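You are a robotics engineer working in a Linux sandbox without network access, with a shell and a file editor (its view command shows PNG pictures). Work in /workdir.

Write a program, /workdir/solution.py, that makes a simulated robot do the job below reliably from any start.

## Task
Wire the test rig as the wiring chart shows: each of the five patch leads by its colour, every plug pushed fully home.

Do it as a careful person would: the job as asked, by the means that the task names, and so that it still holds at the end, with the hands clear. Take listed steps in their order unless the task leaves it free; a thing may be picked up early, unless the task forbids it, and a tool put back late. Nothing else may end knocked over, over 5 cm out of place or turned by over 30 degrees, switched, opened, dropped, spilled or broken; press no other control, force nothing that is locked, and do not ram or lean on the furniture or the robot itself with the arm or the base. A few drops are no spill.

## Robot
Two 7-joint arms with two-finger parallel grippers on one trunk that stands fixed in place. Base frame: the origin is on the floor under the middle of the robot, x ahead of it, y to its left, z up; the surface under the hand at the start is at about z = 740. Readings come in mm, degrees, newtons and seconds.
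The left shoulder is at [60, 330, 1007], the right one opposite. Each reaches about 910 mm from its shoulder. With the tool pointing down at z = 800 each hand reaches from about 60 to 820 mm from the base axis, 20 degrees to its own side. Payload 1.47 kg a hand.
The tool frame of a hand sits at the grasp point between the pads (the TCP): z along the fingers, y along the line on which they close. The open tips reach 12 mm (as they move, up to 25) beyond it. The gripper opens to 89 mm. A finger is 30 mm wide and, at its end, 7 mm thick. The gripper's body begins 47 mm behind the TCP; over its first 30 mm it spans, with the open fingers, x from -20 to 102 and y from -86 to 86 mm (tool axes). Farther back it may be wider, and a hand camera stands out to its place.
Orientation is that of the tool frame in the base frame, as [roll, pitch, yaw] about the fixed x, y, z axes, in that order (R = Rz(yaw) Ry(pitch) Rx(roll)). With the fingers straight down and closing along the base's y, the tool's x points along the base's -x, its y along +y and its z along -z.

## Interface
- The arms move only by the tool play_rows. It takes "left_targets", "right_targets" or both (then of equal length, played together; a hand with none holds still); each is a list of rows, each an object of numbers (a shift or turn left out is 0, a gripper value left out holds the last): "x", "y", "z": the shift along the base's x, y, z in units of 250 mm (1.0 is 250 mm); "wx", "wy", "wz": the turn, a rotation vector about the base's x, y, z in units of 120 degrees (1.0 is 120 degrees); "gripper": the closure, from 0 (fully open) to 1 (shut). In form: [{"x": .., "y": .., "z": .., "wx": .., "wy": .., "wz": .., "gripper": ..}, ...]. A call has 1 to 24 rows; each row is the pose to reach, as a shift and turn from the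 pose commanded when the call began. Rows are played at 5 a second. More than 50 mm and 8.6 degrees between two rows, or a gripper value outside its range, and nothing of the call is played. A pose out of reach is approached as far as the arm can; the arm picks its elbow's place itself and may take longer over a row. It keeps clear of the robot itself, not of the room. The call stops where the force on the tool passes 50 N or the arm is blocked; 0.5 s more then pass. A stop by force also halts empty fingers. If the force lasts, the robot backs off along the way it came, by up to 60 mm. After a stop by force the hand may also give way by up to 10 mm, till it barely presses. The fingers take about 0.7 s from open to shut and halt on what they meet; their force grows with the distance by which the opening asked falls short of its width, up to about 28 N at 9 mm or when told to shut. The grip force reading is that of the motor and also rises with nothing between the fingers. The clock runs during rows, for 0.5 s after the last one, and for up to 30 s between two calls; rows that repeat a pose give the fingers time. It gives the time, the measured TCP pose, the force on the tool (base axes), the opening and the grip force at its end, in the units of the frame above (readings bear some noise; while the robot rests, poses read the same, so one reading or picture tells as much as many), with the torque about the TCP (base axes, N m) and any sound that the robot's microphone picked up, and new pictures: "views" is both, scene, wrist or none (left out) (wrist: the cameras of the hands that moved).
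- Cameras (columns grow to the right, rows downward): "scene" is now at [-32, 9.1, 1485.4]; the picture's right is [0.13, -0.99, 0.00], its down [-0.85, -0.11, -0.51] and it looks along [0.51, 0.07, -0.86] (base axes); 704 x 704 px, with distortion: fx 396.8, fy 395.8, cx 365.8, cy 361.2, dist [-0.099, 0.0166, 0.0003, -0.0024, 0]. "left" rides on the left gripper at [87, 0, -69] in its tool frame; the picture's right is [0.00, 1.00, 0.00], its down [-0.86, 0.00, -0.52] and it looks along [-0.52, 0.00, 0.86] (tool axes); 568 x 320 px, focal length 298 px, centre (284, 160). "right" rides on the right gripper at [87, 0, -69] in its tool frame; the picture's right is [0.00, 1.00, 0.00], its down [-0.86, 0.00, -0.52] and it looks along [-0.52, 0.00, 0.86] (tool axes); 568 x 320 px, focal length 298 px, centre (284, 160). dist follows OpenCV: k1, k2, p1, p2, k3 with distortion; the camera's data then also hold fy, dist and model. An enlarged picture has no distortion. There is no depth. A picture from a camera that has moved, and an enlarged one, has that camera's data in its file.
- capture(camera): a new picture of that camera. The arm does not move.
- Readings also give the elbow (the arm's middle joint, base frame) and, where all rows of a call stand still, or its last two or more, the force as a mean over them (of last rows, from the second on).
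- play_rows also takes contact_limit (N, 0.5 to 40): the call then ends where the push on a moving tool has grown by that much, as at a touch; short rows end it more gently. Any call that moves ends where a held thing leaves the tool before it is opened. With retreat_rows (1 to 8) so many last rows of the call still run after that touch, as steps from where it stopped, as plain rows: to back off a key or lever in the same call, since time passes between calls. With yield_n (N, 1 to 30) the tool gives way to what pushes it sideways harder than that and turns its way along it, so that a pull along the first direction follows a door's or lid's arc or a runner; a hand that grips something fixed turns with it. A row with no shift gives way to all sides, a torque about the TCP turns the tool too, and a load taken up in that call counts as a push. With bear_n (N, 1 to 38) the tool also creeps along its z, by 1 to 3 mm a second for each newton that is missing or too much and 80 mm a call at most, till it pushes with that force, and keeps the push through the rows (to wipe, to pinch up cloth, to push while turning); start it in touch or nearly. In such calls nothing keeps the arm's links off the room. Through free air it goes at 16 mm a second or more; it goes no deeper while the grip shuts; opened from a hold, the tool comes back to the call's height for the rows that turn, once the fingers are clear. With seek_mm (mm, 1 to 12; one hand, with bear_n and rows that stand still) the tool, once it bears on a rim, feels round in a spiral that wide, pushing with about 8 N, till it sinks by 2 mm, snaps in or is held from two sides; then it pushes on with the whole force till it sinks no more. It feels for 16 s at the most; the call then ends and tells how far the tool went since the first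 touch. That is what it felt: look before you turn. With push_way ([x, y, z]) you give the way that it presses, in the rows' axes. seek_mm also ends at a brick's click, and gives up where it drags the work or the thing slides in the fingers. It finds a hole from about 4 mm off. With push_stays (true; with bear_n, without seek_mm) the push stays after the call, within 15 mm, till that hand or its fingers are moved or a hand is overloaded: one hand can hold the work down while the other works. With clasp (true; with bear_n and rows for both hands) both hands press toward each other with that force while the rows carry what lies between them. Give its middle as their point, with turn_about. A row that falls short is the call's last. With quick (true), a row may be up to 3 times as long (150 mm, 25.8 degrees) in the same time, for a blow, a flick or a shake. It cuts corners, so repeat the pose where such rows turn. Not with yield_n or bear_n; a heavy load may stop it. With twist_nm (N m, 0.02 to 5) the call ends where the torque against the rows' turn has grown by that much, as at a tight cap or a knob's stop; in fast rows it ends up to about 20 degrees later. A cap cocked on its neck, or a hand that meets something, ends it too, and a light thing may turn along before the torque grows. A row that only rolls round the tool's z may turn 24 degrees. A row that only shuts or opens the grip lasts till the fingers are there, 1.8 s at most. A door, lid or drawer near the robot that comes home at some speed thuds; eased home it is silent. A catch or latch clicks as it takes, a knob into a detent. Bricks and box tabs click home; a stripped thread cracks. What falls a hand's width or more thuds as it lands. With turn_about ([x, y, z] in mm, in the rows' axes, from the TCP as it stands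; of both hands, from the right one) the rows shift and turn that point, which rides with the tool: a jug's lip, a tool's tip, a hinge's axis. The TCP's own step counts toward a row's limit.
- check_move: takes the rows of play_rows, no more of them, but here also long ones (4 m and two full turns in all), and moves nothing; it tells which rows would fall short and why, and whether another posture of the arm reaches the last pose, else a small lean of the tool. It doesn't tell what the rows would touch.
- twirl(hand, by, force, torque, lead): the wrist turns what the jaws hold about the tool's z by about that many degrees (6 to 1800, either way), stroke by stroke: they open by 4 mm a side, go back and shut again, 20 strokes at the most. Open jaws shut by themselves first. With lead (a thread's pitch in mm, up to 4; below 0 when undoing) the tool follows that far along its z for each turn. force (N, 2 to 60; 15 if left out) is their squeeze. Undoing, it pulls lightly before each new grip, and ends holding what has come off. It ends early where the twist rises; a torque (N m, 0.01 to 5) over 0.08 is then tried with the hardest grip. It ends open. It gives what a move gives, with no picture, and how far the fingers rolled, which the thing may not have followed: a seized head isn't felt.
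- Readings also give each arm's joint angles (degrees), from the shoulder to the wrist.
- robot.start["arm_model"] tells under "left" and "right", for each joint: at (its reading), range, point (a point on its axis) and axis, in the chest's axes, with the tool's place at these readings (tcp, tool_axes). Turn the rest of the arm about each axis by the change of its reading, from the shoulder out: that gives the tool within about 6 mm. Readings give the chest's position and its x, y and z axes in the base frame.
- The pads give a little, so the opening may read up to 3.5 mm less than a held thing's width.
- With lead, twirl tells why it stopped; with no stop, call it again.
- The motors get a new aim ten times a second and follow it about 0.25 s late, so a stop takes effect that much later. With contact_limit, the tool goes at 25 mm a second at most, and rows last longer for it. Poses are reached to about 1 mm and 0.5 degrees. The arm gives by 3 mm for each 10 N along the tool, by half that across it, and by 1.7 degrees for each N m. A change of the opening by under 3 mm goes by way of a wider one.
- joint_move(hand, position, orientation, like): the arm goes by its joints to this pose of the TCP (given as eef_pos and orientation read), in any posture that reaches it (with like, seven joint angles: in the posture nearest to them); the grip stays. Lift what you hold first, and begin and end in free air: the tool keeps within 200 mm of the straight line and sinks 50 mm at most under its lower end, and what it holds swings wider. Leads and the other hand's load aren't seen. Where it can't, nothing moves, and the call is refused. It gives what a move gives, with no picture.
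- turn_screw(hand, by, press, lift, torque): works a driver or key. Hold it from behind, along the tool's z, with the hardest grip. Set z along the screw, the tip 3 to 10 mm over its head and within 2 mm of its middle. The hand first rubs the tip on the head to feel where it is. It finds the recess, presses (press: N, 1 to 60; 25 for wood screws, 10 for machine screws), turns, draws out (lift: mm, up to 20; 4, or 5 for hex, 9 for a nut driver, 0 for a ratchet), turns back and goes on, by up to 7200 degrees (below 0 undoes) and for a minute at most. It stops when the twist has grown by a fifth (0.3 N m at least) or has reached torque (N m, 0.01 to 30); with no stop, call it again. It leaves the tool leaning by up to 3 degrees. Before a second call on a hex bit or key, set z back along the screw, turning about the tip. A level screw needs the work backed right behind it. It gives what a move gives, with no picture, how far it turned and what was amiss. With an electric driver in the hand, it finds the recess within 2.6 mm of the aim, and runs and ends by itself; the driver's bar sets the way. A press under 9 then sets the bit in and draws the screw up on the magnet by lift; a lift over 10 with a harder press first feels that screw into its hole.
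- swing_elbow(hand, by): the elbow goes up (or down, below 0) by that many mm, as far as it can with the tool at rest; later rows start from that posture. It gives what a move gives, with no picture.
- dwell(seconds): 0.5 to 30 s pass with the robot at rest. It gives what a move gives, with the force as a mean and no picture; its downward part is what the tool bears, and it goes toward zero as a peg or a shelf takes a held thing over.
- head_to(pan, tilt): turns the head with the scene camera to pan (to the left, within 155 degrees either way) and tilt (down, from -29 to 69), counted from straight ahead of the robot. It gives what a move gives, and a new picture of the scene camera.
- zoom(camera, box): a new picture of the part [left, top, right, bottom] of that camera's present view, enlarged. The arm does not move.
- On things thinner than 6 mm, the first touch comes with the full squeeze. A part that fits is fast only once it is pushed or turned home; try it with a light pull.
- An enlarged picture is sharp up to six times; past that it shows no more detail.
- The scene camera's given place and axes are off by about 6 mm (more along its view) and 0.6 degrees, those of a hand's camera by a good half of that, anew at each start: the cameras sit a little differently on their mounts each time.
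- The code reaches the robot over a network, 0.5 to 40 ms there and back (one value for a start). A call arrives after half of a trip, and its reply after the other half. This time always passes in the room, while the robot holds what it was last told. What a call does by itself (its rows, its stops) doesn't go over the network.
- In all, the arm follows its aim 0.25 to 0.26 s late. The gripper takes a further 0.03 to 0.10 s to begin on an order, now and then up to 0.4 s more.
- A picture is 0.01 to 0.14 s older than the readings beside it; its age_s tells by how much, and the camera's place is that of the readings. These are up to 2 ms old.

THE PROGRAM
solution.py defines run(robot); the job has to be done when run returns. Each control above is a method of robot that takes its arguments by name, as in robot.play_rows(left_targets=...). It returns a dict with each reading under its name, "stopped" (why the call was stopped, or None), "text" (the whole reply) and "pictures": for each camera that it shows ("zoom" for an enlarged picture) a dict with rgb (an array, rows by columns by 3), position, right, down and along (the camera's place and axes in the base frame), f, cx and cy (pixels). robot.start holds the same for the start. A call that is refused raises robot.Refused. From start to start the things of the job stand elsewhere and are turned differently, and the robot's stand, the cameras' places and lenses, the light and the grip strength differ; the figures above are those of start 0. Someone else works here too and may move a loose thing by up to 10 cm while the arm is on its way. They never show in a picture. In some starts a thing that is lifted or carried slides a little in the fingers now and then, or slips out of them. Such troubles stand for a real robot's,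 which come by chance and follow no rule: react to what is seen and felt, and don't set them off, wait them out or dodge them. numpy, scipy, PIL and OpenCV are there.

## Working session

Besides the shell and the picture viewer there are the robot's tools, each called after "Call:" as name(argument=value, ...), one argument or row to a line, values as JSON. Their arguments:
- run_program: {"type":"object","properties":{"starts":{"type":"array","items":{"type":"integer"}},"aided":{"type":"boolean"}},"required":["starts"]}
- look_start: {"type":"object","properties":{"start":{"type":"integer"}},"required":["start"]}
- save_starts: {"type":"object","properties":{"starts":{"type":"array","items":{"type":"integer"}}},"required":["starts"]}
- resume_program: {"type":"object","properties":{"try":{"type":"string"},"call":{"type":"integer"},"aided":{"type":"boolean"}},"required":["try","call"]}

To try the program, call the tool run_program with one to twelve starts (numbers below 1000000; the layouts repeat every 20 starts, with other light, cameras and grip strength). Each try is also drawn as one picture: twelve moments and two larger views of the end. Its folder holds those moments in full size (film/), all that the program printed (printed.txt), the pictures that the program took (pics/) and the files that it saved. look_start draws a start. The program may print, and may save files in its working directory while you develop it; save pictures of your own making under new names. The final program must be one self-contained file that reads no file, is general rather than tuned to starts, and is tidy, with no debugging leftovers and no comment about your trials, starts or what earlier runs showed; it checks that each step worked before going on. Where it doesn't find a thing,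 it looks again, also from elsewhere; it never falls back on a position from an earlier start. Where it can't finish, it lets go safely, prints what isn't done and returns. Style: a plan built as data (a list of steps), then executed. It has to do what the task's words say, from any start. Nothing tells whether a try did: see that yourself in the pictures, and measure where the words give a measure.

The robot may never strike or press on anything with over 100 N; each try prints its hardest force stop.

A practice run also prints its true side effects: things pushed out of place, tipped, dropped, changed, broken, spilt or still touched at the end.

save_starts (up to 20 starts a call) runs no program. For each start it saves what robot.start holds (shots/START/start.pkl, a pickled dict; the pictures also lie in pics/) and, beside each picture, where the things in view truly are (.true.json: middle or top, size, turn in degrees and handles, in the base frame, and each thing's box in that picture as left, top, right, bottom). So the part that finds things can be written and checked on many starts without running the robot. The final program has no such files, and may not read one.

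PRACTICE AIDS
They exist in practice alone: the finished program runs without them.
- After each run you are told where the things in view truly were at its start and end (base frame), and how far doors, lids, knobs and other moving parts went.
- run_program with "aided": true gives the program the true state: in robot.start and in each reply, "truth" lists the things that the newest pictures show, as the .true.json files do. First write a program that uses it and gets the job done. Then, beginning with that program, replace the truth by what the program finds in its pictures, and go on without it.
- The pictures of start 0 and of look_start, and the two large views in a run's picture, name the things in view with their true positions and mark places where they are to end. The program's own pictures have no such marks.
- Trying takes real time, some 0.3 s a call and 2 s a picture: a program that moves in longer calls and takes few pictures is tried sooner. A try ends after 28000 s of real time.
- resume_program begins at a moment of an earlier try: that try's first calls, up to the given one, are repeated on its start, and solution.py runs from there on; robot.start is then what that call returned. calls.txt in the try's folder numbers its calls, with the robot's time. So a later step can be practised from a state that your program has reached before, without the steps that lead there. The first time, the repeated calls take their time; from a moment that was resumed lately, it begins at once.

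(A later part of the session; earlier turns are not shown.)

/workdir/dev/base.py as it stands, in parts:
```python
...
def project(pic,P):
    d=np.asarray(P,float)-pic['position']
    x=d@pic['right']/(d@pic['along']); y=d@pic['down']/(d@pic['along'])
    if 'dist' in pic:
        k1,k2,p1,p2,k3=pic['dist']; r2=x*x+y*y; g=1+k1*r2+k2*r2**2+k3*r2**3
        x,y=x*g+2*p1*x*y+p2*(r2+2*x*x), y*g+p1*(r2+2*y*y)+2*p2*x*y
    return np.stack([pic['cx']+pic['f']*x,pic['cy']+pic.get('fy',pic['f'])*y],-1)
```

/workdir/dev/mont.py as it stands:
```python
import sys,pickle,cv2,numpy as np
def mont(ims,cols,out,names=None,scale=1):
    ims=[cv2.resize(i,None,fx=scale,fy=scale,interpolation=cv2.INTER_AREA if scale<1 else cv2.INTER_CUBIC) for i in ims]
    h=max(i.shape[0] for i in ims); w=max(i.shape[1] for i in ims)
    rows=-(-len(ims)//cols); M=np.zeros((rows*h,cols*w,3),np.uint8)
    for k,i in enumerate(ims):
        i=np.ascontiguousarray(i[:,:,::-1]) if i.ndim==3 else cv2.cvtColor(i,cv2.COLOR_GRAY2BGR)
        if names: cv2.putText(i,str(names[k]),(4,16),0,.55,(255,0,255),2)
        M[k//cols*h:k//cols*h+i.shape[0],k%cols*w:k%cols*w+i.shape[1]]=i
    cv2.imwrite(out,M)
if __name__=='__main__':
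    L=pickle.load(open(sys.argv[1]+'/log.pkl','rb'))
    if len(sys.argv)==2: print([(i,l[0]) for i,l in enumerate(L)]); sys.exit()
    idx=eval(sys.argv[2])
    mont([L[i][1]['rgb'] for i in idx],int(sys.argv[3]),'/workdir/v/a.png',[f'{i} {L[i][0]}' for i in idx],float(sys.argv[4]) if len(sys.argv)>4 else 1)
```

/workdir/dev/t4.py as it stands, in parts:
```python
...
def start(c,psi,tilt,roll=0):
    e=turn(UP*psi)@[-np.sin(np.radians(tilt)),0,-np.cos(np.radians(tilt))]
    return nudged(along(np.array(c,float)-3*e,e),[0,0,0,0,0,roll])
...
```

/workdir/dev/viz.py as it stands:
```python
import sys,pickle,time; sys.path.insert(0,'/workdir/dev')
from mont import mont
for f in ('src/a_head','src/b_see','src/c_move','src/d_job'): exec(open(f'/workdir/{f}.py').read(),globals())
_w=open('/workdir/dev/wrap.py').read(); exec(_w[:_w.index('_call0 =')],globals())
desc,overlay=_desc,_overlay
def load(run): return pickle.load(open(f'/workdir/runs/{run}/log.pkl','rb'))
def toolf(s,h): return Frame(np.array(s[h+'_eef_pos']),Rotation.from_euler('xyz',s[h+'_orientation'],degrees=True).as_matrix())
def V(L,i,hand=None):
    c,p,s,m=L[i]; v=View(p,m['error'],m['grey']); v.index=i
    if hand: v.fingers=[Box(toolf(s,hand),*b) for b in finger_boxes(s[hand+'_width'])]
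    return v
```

View /workdir/v/a.png

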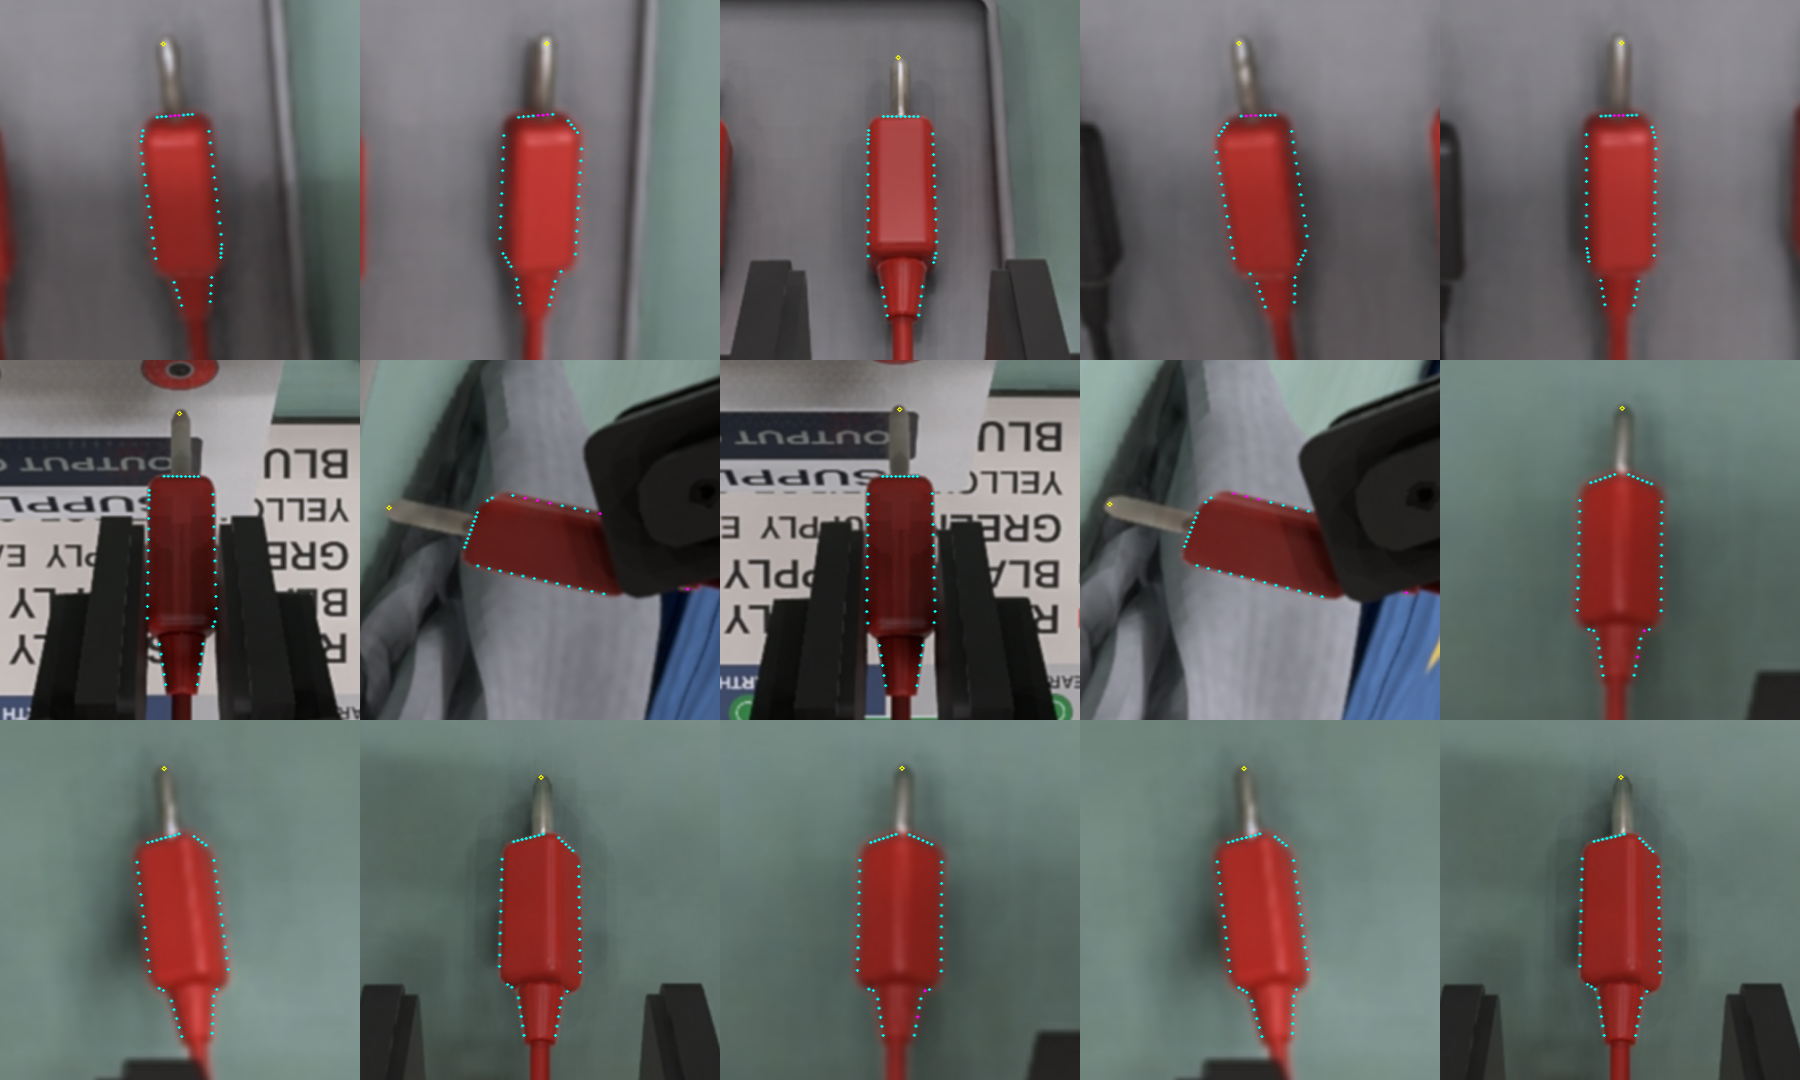

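```bash
cd /workdir; cat > dev/t5.py <<'EOF'
from viz import *
import json,glob
R=[]
for s in range(20):
    T=[t for f in glob.glob(f'shots/{s}/pics/*.true.json') for t in json.load(open(f))['things'] if t['name']=='test rig'][0]
    R.append((T['centre'][1],T['centre'][0],T['yaw']+90,s))
R.sort(reverse=True); print(R)
ims=[]
for y,x,_,s in R[:3]:
    p=pickle.load(open(f'shots/{s}/start.pkl','rb'))['pictures']['scene']; im=p['rgb'].copy()
    from base import project
    for yy,c in ((-700,(255,0,0)),(-800,(0,0,255)),(-900,(255,255,0))):
        for xx in range(100,900,40):
            u=project(p,[xx,yy+y,740]); cv2.circle(im,(int(u[0]),int(u[1])),2,c,-1)
    ims.append(im)
mont(ims,3,'v/a.png',[r[3] for r in R],0.9)
EOF
python3 dev/t5.py
```

```text
Traceback (most recent call last):
  File "/workdir/dev/t5.py", line 5, in <module>
    T=[t for f in glob.glob(f'shots/{s}/pics/*.true.json') for t in json.load(open(f))['things'] if t['name']=='test rig'][0]
      ~~~~~~~~~~~~~~~~~~~~~~~~~~~~~~~~~~~~~~~~~~~~~~~~~~~~~~~~~~~~~~~~~~~~~~~~~~~~~~~~~~~~~~~~~~~~~~~~~~~~~~~~~~~~~~~~~~~~^^^
IndexError: list index out of range
```

View /workdir/v/a.png

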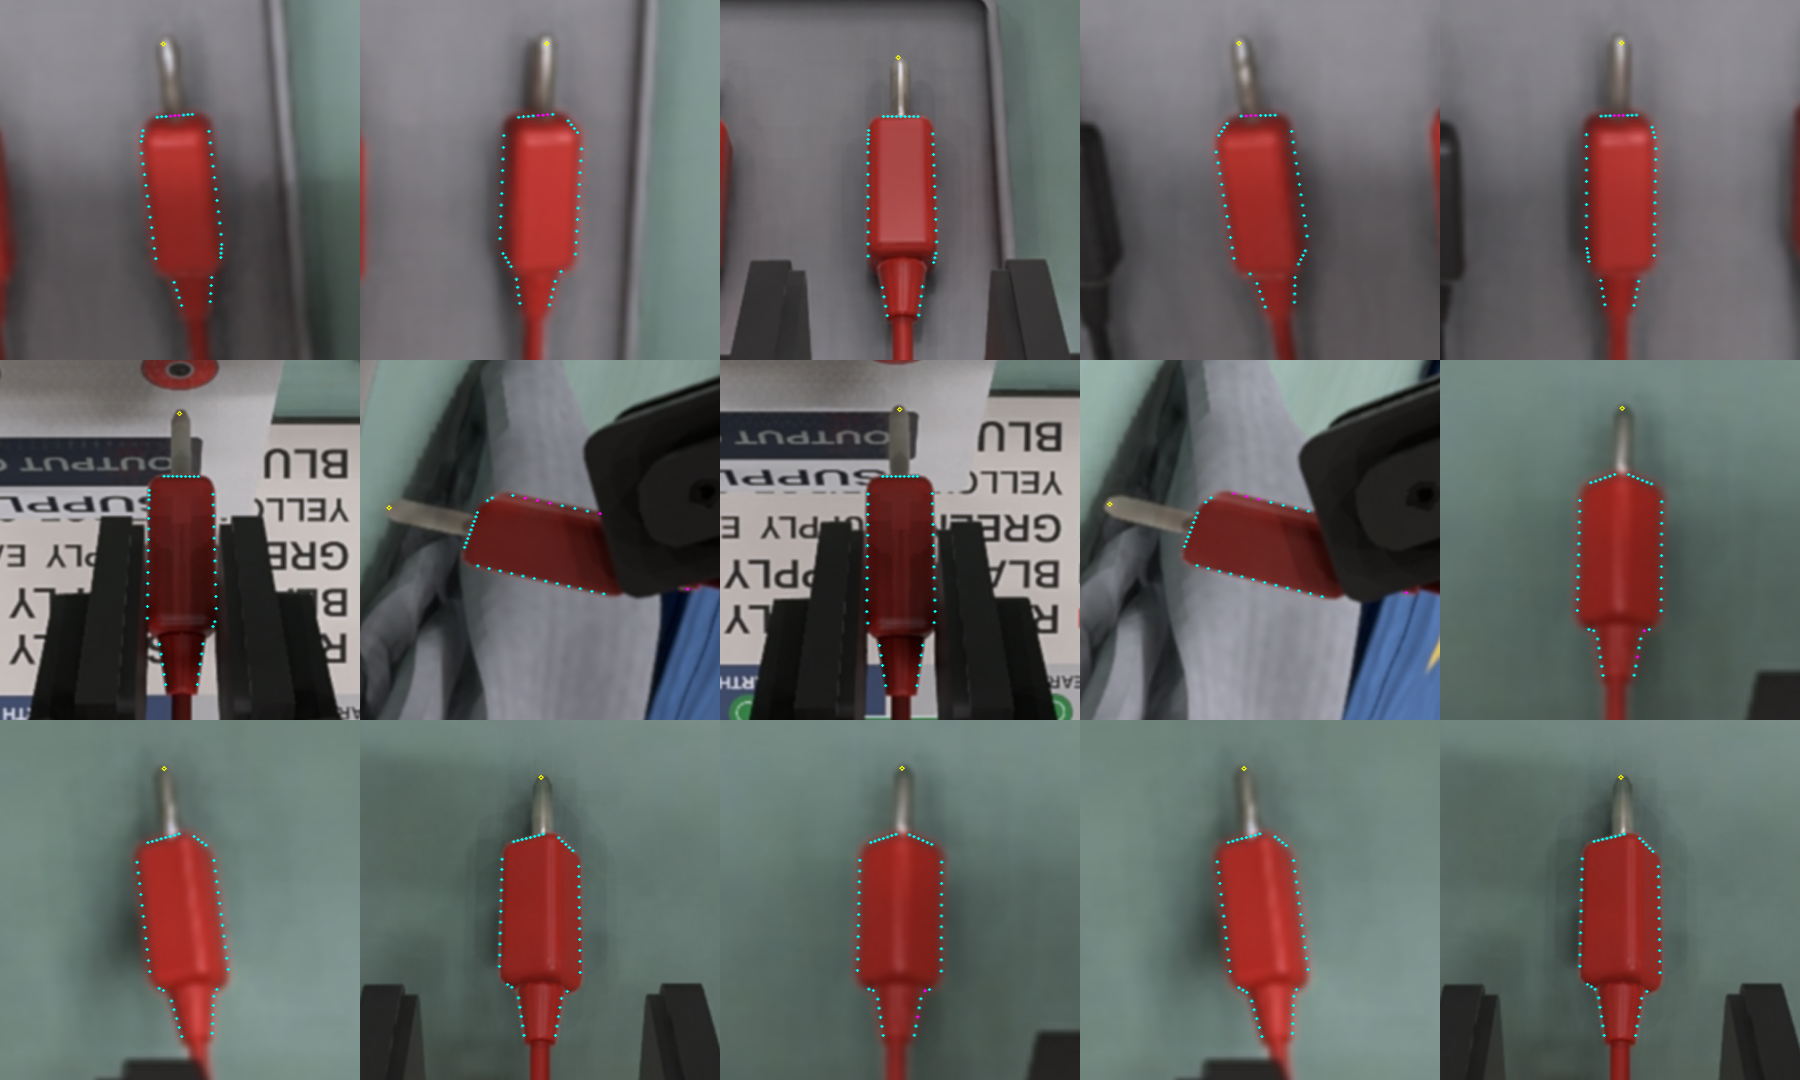

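```bash
cd /workdir; sed -i "s/if t\['name'\]=='test rig'\]\[0\]/if t['name']=='test rig']\n    if not T: print('no rig',s); continue\n    T=T[0]/" dev/t5.py; python3 dev/t5.py
```

```text
no rig 1
no rig 3
no rig 5
no rig 9
no rig 10
no rig 12
no rig 15
[(94.0, 414.0, 1.0, 2), (45.0, 458.0, 1.0, 8), (40.0, 470.0, 0.0, 4), (40.0, 470.0, 0.0, 0), (40.0, 459.0, -1.0, 13), (-8.0, 414.0, -2.0, 16), (-10.0, 430.0, 4.0, 18), (-11.0, 408.0, -1.0, 11), (-13.0, 415.0, 2.0, 6), (-15.0, 411.0, -1.0, 19), (-64.0, 409.0, -1.0, 14), (-66.0, 418.0, 0.0, 7), (-112.0, 459.0, -1.0, 17)]
```

View /workdir/v/a.png

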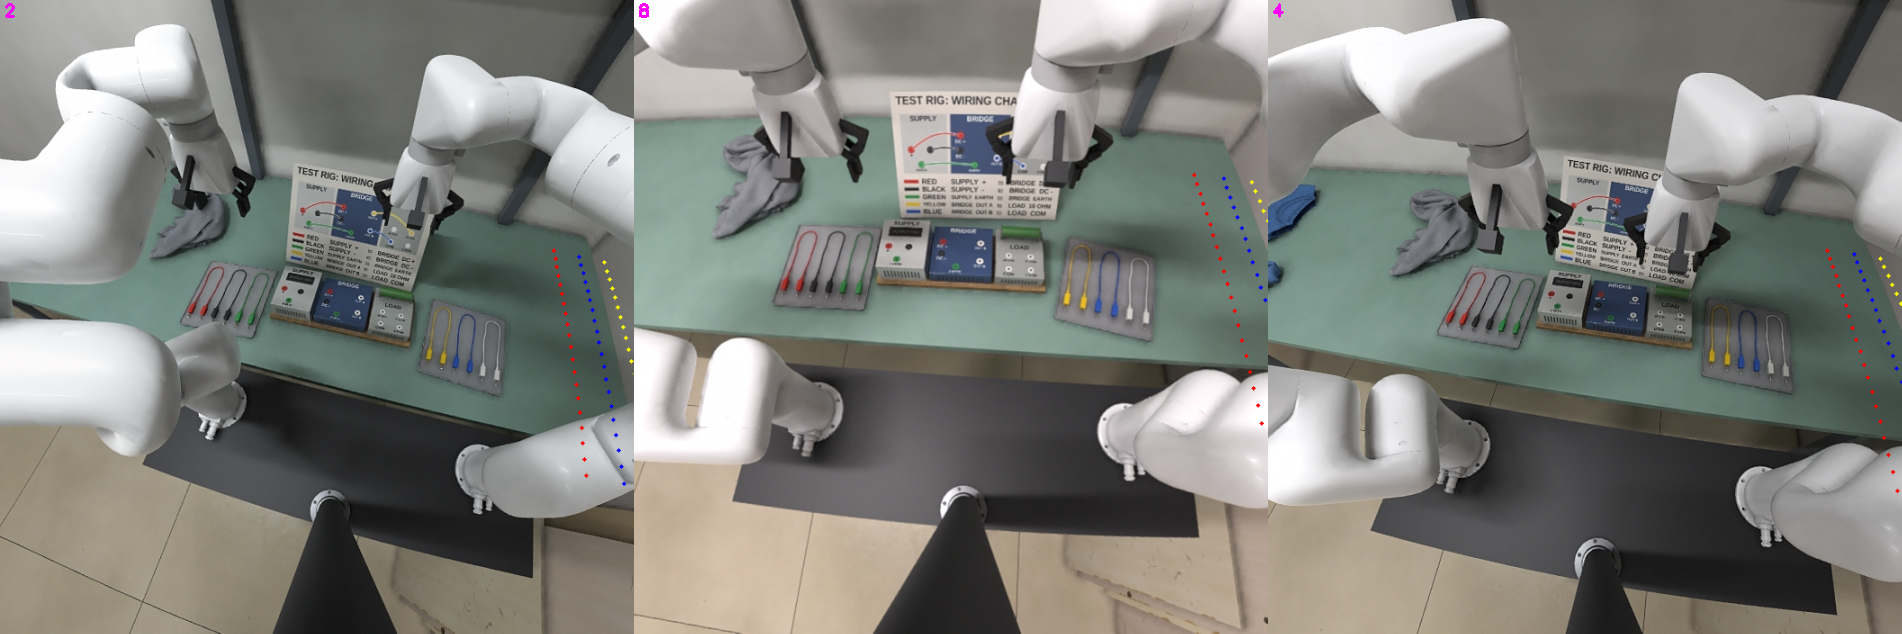

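```bash
cd /workdir; ls; ls dev runs | head -80; cat dev/build.sh; wc -l src/*.py; cat src/a_head.py
```

```text
dev
pics
runs
shots
solution.py
src
start0
v
dev:
ba.py
base.py
build.sh
ch.py
col.py
e1.py
mont.py
o.py
t1.py
t2.py
t3.py
t4.py
t5.py
tri.py
viz.py
wrap.py

runs:
002_start0
003_start0
004_start0
005_start0
005_start17
005_start7
006_start0
007_start0
008_start0
#!/bin/bash
# build.sh final | dev [verbose] [experiment file]
cd /workdir
cat src/a_head.py src/b_see.py src/c_move.py src/d_job.py > solution.py
if [ "$1" != final ]; then echo "VERBOSE = ${2:-0}" >> solution.py; cat dev/wrap.py >> solution.py; [ -n "$3" ] && cat "$3" >> solution.py; fi
python3 -c "import solution"
  180 src/a_head.py
  301 src/b_see.py
  186 src/c_move.py
  341 src/d_job.py
 1008 total
"""Wire the test rig as its chart shows.

The head camera finds the rig and reads the chart.  Each plug is measured with a hand camera,
taken with a leaning grip so that it can be turned pin down, aimed by sight and pushed till it
snaps home.  While the first plug of a lead is carried, the second one hangs from it and is laid
on the free table in front of the rig, where it is picked up next.

Units are mm, degrees and newtons.  A hand's pose is [x, y, z, yaw, roll, lean]: at zero angles the
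fingers point down with the camera toward the robot, and a positive lean tips the wrist away from
the camera's side.
"""
from collections import namedtuple
from functools import lru_cache
from itertools import islice, product

import cv2
import numpy as np
from scipy.ndimage import maximum_filter
from scipy.optimize import least_squares
from scipy.signal import fftconvolve
from scipy.spatial.transform import Rotation

# The rig in its own frame: from the middle of its foot, x to its back, y to the supply's end.
SOCKETS = {
    "SUPPLY +": (-12, 172, 75), "SUPPLY -": (-12, 124, 75), "SUPPLY EARTH": (-48, 148, 75),
    "BRIDGE DC +": (22, 48, 55), "BRIDGE DC -": (-13, 48, 55), "BRIDGE EARTH": (-48, 12, 55),
    "BRIDGE OUT A": (22, -44, 55), "BRIDGE OUT B": (-30, -44, 55),
    "LOAD 20 OHM": (-10, -112, 55), "LOAD 10 OHM": (-10, -164, 55),
    "LOAD COM": (-48, -112, 55), "LOAD 5 OHM": (-48, -164, 55),
}
SOCKET_POINTS = np.array(list(SOCKETS.values()), float)
RING_RADIUS = 7.9
RIG_BOXES = [
    ((-80, -205, 0), (80, 205, 15)),    # board
    ((-70, 88, 0), (70, 208, 75)),      # supply
    ((-70, -73, 0), (70, 77, 55)),      # bridge
    ((-70, -193, 0), (70, -83, 55)),    # load
    ((35, -186, 0), (68, -90, 87)),     # resistor
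]
GREY_SPOTS = np.array([(x, -138, 55) for x in (-55, -45, -35, -15, -5)]
                      + [(x, y, 55) for x in (-15, 0, 15) for y in (-92, -184)], float)
TABLE_Z = 740.0
TRAY_FLOOR = 5.0

# The chart in its own frame: from the middle of its foot, x to its back.  Its diagram repeats
# the rig's sockets at nearly full size.
CHART_LEAN, CHART_HALF_WIDTH, CHART_HEIGHT = 28.0, 213.0, 306.0
CHART_UP = np.array([np.sin(np.radians(CHART_LEAN)), 0, np.cos(np.radians(CHART_LEAN))])
CHART_DOTS = (np.outer(0.99 * SOCKET_POINTS[:, 0] + 188, CHART_UP)
              + np.outer(0.98 * SOCKET_POINTS[:, 1], [0, 1, 0]))

# A plug in its own frame: from the middle of its body, z along the pin.
BODY = np.array([6.5, 6.5, 15.0])       # half sizes
ROUNDING, PIN = 1.8, 16.0
BOOT = ((-16.5, 3.9), (-23.5, 2.8))     # z and radius at two places of the cone behind the body

# The gripper in the tool frame, with a margin.  The fingers' y counts from the pad's face.
PAD_CORNER = np.array([-15.3, 0.0, 25.0])
FINGER_BOXES = [
    ((-15.3, 0, -17), (15.3, 7, 25)),
    ((-9.5, 7, -20), (9.5, 13.5, 17.5)),
    ((-14, 0, -47), (14, 22, -17)),
]
HAND_BOXES = [
    ((-18, -69, -65), (18, 69, -36)),       # knuckles
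    ((-29, -57, -90), (29, 57, -44)),       # body
    ((-41, -57, -150), (41, 57, -90)),
    ((72, -19, -100), (108, 19, -62)),      # camera
    ((35, -15, -128), (80, 15, -82)),
    ((-55, -55, -295), (55, 55, -150)),     # wrist
]

# For each lead colour but black: weights on log R, G, B, and the level that each sum has to pass.
HUES = {
    "red": [((1, -1, 0), 0.70)],
    "green": [((-0.5, 1, -0.5), 0.40), ((-1, 1, 0), 0.25)],
    "yellow": [((0, 1, -1), 1.00), ((1, -1, 0), -0.15)],
    "blue": [((-0.25, -0.75, 1), 0.62)],
}
BLACK_LEVEL = 0.85
COLOURS = [*HUES, "black"]

TRAVEL_Z = 990.0        # a hand at this height passes over the wired rig
STAND_OFF = 50.0        # from a plug, for the last look before it is taken
HOVER = PIN + 18.0      # of a plug's front face over its socket, for aiming

# For the left hand, mirrored for the right: a point of the rig, the distance, and yaw, roll, lean.
CALIBRATION_VIEWS = [((-15, 110, 60), 270, (70, 0, 25)), ((-15, 70, 60), 250, (0, 0, 12)),
                     ((-15, 10, 55), 210, (0, 0, -25))]
EASY_POSTURE = [40, -40, -35, 135, -25, 90, -150]

SIDE = {"left": 1, "right": -1}
UP = np.array([0.0, 0.0, 1.0])
DOWN = np.diag([-1.0, 1.0, -1.0])

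Frame = namedtuple("Frame", "at axes")
Box = namedtuple("Box", "frame low high")


class Trouble(Exception):
    """A step did not work; it may be tried again."""


# ---------------------------------------------------------------- geometry

def unit(v):
    return v / np.linalg.norm(v, axis=-1, keepdims=True)


def turn(vector):
    return Rotation.from_rotvec(np.asarray(vector, float), degrees=True).as_matrix()


def standing(x, y, z, yaw):
    return Frame(np.array([x, y, z], float), turn(UP * yaw))


def heading(frame):
    return np.degrees(np.arctan2(frame.axes[1, 0], frame.axes[0, 0]))


def outward(frame, points):
    """Points given in a frame, in the frame's parent."""
    return np.asarray(points, float) @ frame.axes.T + frame.at


def inward(frame, points):
    return (np.asarray(points, float) - frame.at) @ frame.axes


def within(frame, other):
    """Another frame, as seen from a frame."""
    return Frame(inward(frame, other.at), frame.axes.T @ other.axes)


def attached(frame, local):
    return Frame(outward(frame, local.at), frame.axes @ local.axes)


def nudged(frame, change):
    """A frame shifted along and turned about its own axes."""
    return attached(frame, Frame(np.asarray(change[:3], float), turn(change[3:])))


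def carrier(frame, local):
    """The frame from which a frame is seen as local."""
    axes = frame.axes @ local.axes.T
    return Frame(frame.at - axes @ local.at, axes)


def along(at, axis):
    """A frame with its z along an axis and its x as far up as it can be."""
    level = unit(np.cross(axis, UP - [1e-3, 0, 0]))
    return Frame(at, np.stack([np.cross(level, axis), level, axis], 1))


def angle_between(a, b):
    return np.degrees(np.arccos(np.clip(a @ b, -1, 1)))


def pin_tip(plug):
    return outward(plug, [0, 0, BODY[2] + PIN])


def closest_point(rays):
    """The point nearest to rays (origin, direction), and by how much it misses them."""
    across = [np.eye(3) - np.outer(d, d) for _, d in rays]
    point = np.linalg.solve(sum(across), sum(a @ o for a, (o, _) in zip(across, rays)))
    return point, max(np.linalg.norm(a @ (point - o)) for a, (o, _) in zip(across, rays))


def crossings(box, eye, points):
    """Where the lines from an eye through points enter a box (1 is at the point), or infinity."""
    start = inward(box.frame, eye)
    ways = inward(box.frame, points) - start + 1e-9
    ends = np.stack([(box.low - start) / ways, (box.high - start) / ways])
    enter, leave = ends.min(axis=0).max(axis=-1), ends.max(axis=0).min(axis=-1)
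    return np.where((enter < leave) & (leave > 0), enter, np.inf)
```

```bash
cd /workdir; cat src/b_see.py
```

```text
# ---------------------------------------------------------------- pictures

def camera_frame(picture):
    axes = np.stack([picture["right"], picture["down"], picture["along"]], 1)
    return Frame(np.array(picture["position"], float), Rotation.from_matrix(axes).as_matrix())


def sample(image, u, v):
    return cv2.remap(image, u.astype(np.float32), v.astype(np.float32), cv2.INTER_LINEAR,
                     borderMode=cv2.BORDER_REPLICATE)


class View:
    """A picture without distortion, scaled so that the load's grey panel reads 1."""

    def __init__(self, picture, mount_error, grey):
        self.given = camera_frame(picture)
        self.camera, self.f, self.fingers = nudged(self.given, mount_error), picture["f"], []
        self.centre = np.array([picture["cx"], picture["cy"]]) - 0.5
        self.image = cv2.GaussianBlur(picture["rgb"].astype(np.float32), (0, 0), 0.7) / np.float32(grey)

    def pixels(self, points, camera=None):
        p = inward(camera or self.camera, points)
        return self.centre + self.f * p[..., :2] / np.maximum(p[..., 2:], 1.0)

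    def scale(self, points):
        """Pixels to a mm at these points."""
        return self.f / np.maximum(inward(self.camera, points)[..., 2], 1.0)

    def shows(self, pixels, margin=0.0):
        size = np.array(self.image.shape[1::-1]) - 1
        return np.all((pixels >= margin) & (pixels <= size - margin), axis=-1)

    def ray(self, pixel):
        return self.camera.at, unit(self.camera.axes @ np.append((pixel - self.centre) / self.f, 1))

    def colours(self, pixels):
        return sample(self.image, np.atleast_2d(pixels[..., 0]), np.atleast_2d(pixels[..., 1]))


def colour_level(rgb, colour, strictness=1.0):
    """How far pixels lie beyond the level from which they count as of a lead colour."""
    if colour == "black":
        return -np.log(rgb.max(axis=-1) + 0.05) - strictness * BLACK_LEVEL
    logs = np.log(rgb + 0.05)
    return np.min([logs @ np.float32(weights) - strictness * level for weights, level in HUES[colour]], axis=0)


def likeness(level):
    return np.clip(0.5 + level / 0.2, 0, 1)


def peak_offset(before, at, after):
    return np.clip(0.5 * (after - before) / np.maximum(2 * at - before - after, 1e-9), -0.5, 0.5)


# ---------------------------------------------------------------- the rig and the chart

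def ring_map(view, plane, half_size, step, radius, width):
    """On a plane's grid: how well a circle's edge lies round each point, from 0 to 1."""
    a, b = np.meshgrid(*(np.arange(-h, h + step / 2, step) for h in half_size), indexing="ij")
    pixels = view.pixels(outward(plane, np.stack([a, b, 0 * a], -1)))
    flat = cv2.GaussianBlur(np.sqrt(view.colours(pixels)), (0, 0), max(0.3 / step, 0.5))
    slope = (cv2.Sobel(flat, cv2.CV_32F, 0, 1) + 1j * cv2.Sobel(flat, cv2.CV_32F, 1, 0)) / (8 * step)
    edges = (slope ** 2).sum(axis=2) * view.shows(pixels)
    edges /= np.abs(edges) + 0.04 ** 2
    n = int((radius + 3 * width) / step)
    a, b = np.mgrid[-n:n + 1, -n:n + 1] * step
    ring = np.exp(-0.5 * ((np.hypot(a, b) - radius) / width) ** 2)
    return fftconvolve(edges, ring / ring.sum() * np.exp(-2j * np.arctan2(b, a)), "same").real


def ring_centre(view, guess, reach):
    """The middle of the socket ring near a point, at that point's height, or None."""
    step, half = 0.25, reach + RING_RADIUS + 2
    if not view.shows(view.pixels(guess), RING_RADIUS * view.scale(guess)):
        return None
    score = ring_map(view, Frame(guess, np.eye(3)), (half, half), step, RING_RADIUS, 0.5)
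    rim = int((RING_RADIUS + 2) / step)
    inner = score[rim:-rim, rim:-rim]
    i, j = np.add(np.unravel_index(inner.argmax(), inner.shape), rim)
    if score[i, j] < 0.45:
        return None
    cell = [i + peak_offset(*score[i - 1:i + 2, j]), j + peak_offset(*score[i, j - 1:j + 2])]
    return guess + np.append(np.array(cell) * step - half, 0)


def match_rings(view, pattern, guess, reach, plane, half_size):
    """The standing frame within reach (x, y, yaw) of a guess at which a pattern of rings fits
    best, and how well it fits."""
    score = ring_map(view, plane, half_size, 1.0, RING_RADIUS + 0.3, 1.0).astype(np.float32)
    eye = inward(plane, view.camera.at)
    best = np.array([*guess.at[:2], heading(guess)])
    for spans, steps, slack in ((reach, (5, 5, 1.5), 9), ((8, 8, 2), (1, 1, 0.5), 3)):
        blurred = cv2.GaussianBlur(maximum_filter(score, slack), (0, 0), 1.0)
        xs, ys, yaws = (c + np.arange(-s, s + d / 2, d) for c, s, d in zip(best, spans, steps))
        places = np.array(list(product(xs, ys, [guess.at[2]])))
        fits = []
        for yaw in yaws:
            p = inward(plane, places[:, None] + pattern @ turn(UP * yaw).T)
            p = eye + (p - eye) * (eye[2] / (eye[2] - p[..., 2:]))
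            fits.append(sample(blurred, p[..., 1] + half_size[1], p[..., 0] + half_size[0]).mean(axis=1))
        k, i = np.unravel_index(np.argmax(fits), (len(yaws), len(places)))
        best = np.array([*places[i, :2], yaws[k]])
    return standing(best[0], best[1], guess.at[2], best[2]), float(fits[k][i])


def match_rig(view, guess, reach):
    plane = Frame(guess.at + 55 * UP, np.eye(3))
    return match_rings(view, SOCKET_POINTS, guess, reach, plane, (reach[0] + 150, reach[1] + 220))


def match_chart(view, guess, reach):
    axes = guess.axes @ np.stack([CHART_UP, [0, 1, 0], np.cross(CHART_UP, [0, 1, 0])], 1)
    plane = Frame(outward(guess, 188 * CHART_UP), axes)
    return match_rings(view, CHART_DOTS, guess, reach, plane, (reach[0] + 120, reach[1] + 240))


def read_wiring(view, chart):
    """For each lead colour, the sockets whose dots in the chart's diagram have that colour."""
    spot = np.array([a * CHART_UP + [0, b, 0] for a, b in product((-2, -1, 0, 1, 2), repeat=2)])
    wiring = {colour: [] for colour in COLOURS}
    for name, dot in zip(SOCKETS, CHART_DOTS):
        dot_pixels = view.pixels(outward(chart, dot + spot))
        rgb = np.median(view.colours(dot_pixels)[0], axis=0)
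        levels = {colour: colour_level(rgb, colour, 0.55) for colour in COLOURS}
        colour = max(levels, key=levels.get)
        if levels[colour] > 0:
            wiring[colour].append(name)
    return wiring


def sight_rings(view, rig):
    """The numbers of the sockets whose rings a view shows near their places, and their pixels."""
    centres = [ring_centre(view, point, 5) for point in outward(rig, SOCKET_POINTS)]
    numbers = [k for k, centre in enumerate(centres) if centre is not None]
    return numbers, view.pixels(np.reshape([centres[k] for k in numbers], (-1, 3)))


def adjust(rig, sightings):
    """The rig's frame and each camera's error on its mount that best explain the sightings:
    (camera, view, socket numbers, their pixels)."""
    cameras = sorted({sighting[0] for sighting in sightings})

    def split(x):
        return standing(*x[:4]), dict(zip(cameras, x[4:].reshape(-1, 6)))

    def misfit(x):
        frame, errors = split(x)
        parts = [[(x[2] - TABLE_Z) / 2.0]]
        for camera, error in errors.items():
            parts.append(error / np.repeat((6, 0.6) if camera == "scene" else (3.5, 0.35), 3))
        for camera, view, numbers, pixels in sightings:
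            points = outward(frame, SOCKET_POINTS[numbers])
            miss = (view.pixels(points, nudged(view.given, errors[camera])) - pixels) / view.scale(points)[:, None]
            parts.append(miss.ravel() / (0.4 if camera == "scene" else 0.2))
        return np.concatenate(parts)

    start = np.concatenate([rig.at, [heading(rig)], np.zeros(6 * len(cameras))])
    rough = least_squares(misfit, start)
    return split(least_squares(misfit, rough.x, loss="soft_l1").x)


# ---------------------------------------------------------------- plugs

def plug_spots(view, colour, scale):
    """Places in a picture that look like a plug's body: (score, pixel, direction of the pin)."""
    zoom = 1.0 / scale
    like = cv2.resize(likeness(colour_level(view.image, colour)), None, fx=zoom, fy=zoom,
                      interpolation=cv2.INTER_AREA)
    v, u = np.mgrid[-28:29, -28:29]
    angles = np.radians(np.arange(0, 360, 15))
    responses = []
    for angle in angles:
        along = u * np.cos(angle) + v * np.sin(angle)
        side = np.abs(v * np.cos(angle) - u * np.sin(angle))
        parts = ((0.85, (side <= 4.5) & (np.abs(along) <= 12)),
                 (0.15, (side <= 1.5) & (along >= -24) & (along <= -16)),
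                 (-0.5, (side >= 10) & (side <= 13) & (np.abs(along) <= 18)),
                 (-0.3, (side <= 6) & (along >= 21) & (along <= 26)),
                 (-0.25, (side >= 6) & (side <= 11) & (along >= -25) & (along <= -20)))
        kernel = sum(weight * mask / mask.sum() for weight, mask in parts)
        responses.append(cv2.filter2D(like, -1, kernel.astype(np.float32), borderType=cv2.BORDER_REPLICATE))
    best, which = np.max(responses, axis=0), np.argmax(responses, axis=0)
    spots = []
    for v, u in np.argwhere((best == maximum_filter(best, 13)) & (best > 0.42)):
        pixel, angle = (np.array([u, v]) + 0.5) / zoom - 0.5, angles[which[v, u]]
        spots.append((float(best[v, u]), pixel, np.array([np.cos(angle), np.sin(angle)])))
    kept = []
    for spot in sorted(spots, key=lambda s: -s[0]):
        if all(np.linalg.norm(spot[1] - other[1]) > 12 * scale for other in kept):
            kept.append(spot)
    return kept


def outline(view, plug, colour):
    """Points on the outline of a plug where a view can show it, and their outward normals."""
    eye = inward(plug, view.camera.at)
    sight = along(eye, unit(-eye))

    def flat(points):
        p = inward(sight, points)
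        return (p[..., :2] / p[..., 2:] * np.linalg.norm(eye)).astype(np.float32)

    core = np.array(list(product((-1, 1), repeat=3))) * (BODY - ROUNDING)
    hull = core[cv2.convexHull(flat(core), returnPoints=False)[:, 0]]
    points, normals = [], []
    for a, b in zip(hull, np.roll(hull, -1, axis=0)):
        normal = unit(np.cross(b - a, a - eye))
        normal *= np.sign(normal @ a)
        count = int(np.linalg.norm(flat(b) - flat(a)) / (2.0 if a[2] != b[2] else 0.8))
        for share in (np.arange(count) + 0.5) / max(count, 1):
            points.append(a + share * (b - a) + ROUNDING * normal)
            normals.append(normal)
    across = unit(np.cross(UP, eye) + 1e-9)
    clear = [p[2] > 0 or abs(p @ across) > BOOT[0][1] + 0.6 for p in points]
    for (z, radius), normal in product(np.linspace(*BOOT, 5), (across, -across)):
        points.append(z * UP + radius * normal)
        normals.append(normal)
        clear.append(cv2.pointPolygonTest(flat(hull), flat(points[-1]).tolist(), True) < -ROUNDING - 0.8)
    points, normals = outward(plug, points)[clear], (normals @ plug.axes.T)[clear]
    depth = np.min([crossings(box, view.camera.at, points - normals) for box in view.fingers]
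                   + [np.full(len(points), np.inf)], axis=0)
    seen = (depth > (1e6 if colour == "black" else 1.0)) & view.shows(view.pixels(points), 4)
    return points[seen], normals[seen]


def find_edges(view, plug, colour, reach):
    """Along the outline's normals: how many mm farther out the colour ends, and how surely."""
    points, normals = outline(view, plug, colour)
    if not len(points):
        return points, normals, np.zeros(0), np.zeros(0)
    step, pad = 0.2, 5
    offsets = np.arange(-round(reach / step) - pad, round(reach / step) + pad + 1) * step
    lines = points[:, None] + normals[:, None] * offsets[:, None]
    beside = 0.4 * np.cross(normals, unit(points - view.camera.at))[:, None]
    rgb = sum(view.colours(view.pixels(lines + k * beside)) for k in (-1, 0, 1)) / 3
    level = colour_level(rgb, colour)
    inside, outside = level[:, :-2 * pad], level[:, 2 * pad:]
    sure = likeness(inside + 0.05) * np.clip((inside - outside - 0.05) / 0.2, 0, 1)
    root = np.sqrt(rgb)
    slope = np.linalg.norm(root[:, pad + 1:1 - pad] - root[:, pad - 1:-1 - pad], axis=2)
    offsets = offsets[pad:-pad]
    best = np.clip(np.argmax(slope * sure * np.exp(-0.7 * (offsets / reach) ** 2), axis=1), 1, len(offsets) - 2)
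    rows = np.arange(len(points))
    found = offsets[best] + step * peak_offset(*(slope[rows, best + k] for k in (-1, 0, 1)))
    return points, normals, found, sure[rows, best] * np.clip(slope[rows, best] / 0.03, 0, 1)


def outline_share(view, plug, colour):
    """The share of a plug's outline that lies on edges of its colour."""
    _, _, found, sure = find_edges(view, plug, colour, 1.5)
    return float(np.sum(sure * np.exp(-(found / 0.7) ** 2)) / max(len(found), 12))


def fit_plug(views, plug, colour, prior=None, slack=(30, 30, 30, 60, 60, 30), reaches=(5, 3, 2, 1.2, 1)):
    """Move a plug's frame till its outline lies on the colour's edges in all views.  Slack says how
    far it may be from the prior, along and about the prior's axes.  Also gives each view's share
    of the outline that fits."""
    prior = prior or plug
    for reach in reaches:
        edges = [find_edges(view, plug, colour, reach) for view in views]
        points, normals, found, sure = map(np.concatenate, zip(*edges))
        levers = np.radians(np.cross(points - plug.at, normals))
        slopes = np.vstack([np.hstack([normals @ prior.axes, levers @ prior.axes]), np.eye(6)])
        local = within(prior, plug)
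        wanted = np.concatenate([found, -local.at, -Rotation.from_matrix(local.axes).as_rotvec(degrees=True)])
        change = np.zeros(6)
        for _ in range(5):
            left = (wanted - slopes @ change)[:-6]
            weight = np.append(np.sqrt(sure / (1 + (left / (0.25 * reach)) ** 2)) / 0.6, 1 / np.array(slack))
            change = np.linalg.lstsq(slopes * weight[:, None], wanted * weight, rcond=None)[0]
        plug = attached(prior, Frame(local.at + change[:3], turn(change[3:]) @ local.axes))
    return plug, np.array([outline_share(view, plug, colour) for view in views])


def stereo_plugs(views, colour, near):
    """The plugs of a colour that two views show round a point."""
    spots = [plug_spots(view, colour, view.scale(near))[:5] for view in views]
    plugs = []
    for (_, pixel, way), (_, other_pixel, _) in product(*spots):
        rays = [views[0].ray(pixel), views[1].ray(other_pixel)]
        middle, miss = closest_point(rays)
        if miss > 5 or not TABLE_Z - 15 < middle[2] < TABLE_Z + 160:
            continue
        sight = rays[0][1]
        flat = unit(views[0].ray(pixel + way)[1] - sight)
        fits = []
        for sign, dip, roll in product((1, -1), np.radians([-30, 0, 30, 60]), (-20, 20)):
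            start = along(middle, unit(sign * flat * np.cos(dip) + sight * np.sin(dip)))
            fits.append(fit_plug(views, nudged(start, [0, 0, 0, 0, 0, roll]), colour, reaches=(6, 4, 3, 2)))
        plug, shares = fit_plug(views, max(fits, key=lambda fit: fit[1].sum())[0], colour, reaches=(2, 1.2, 1))
        if shares.min() > 0.3 and shares.mean() > 0.42:
            plugs.append((shares.mean(), plug))
    kept = []
    for _, plug in sorted(plugs, key=lambda p: -p[0]):
        if all(np.linalg.norm(plug.at - other.at) > 11 for other in kept):
            kept.append(plug)
    return kept
```

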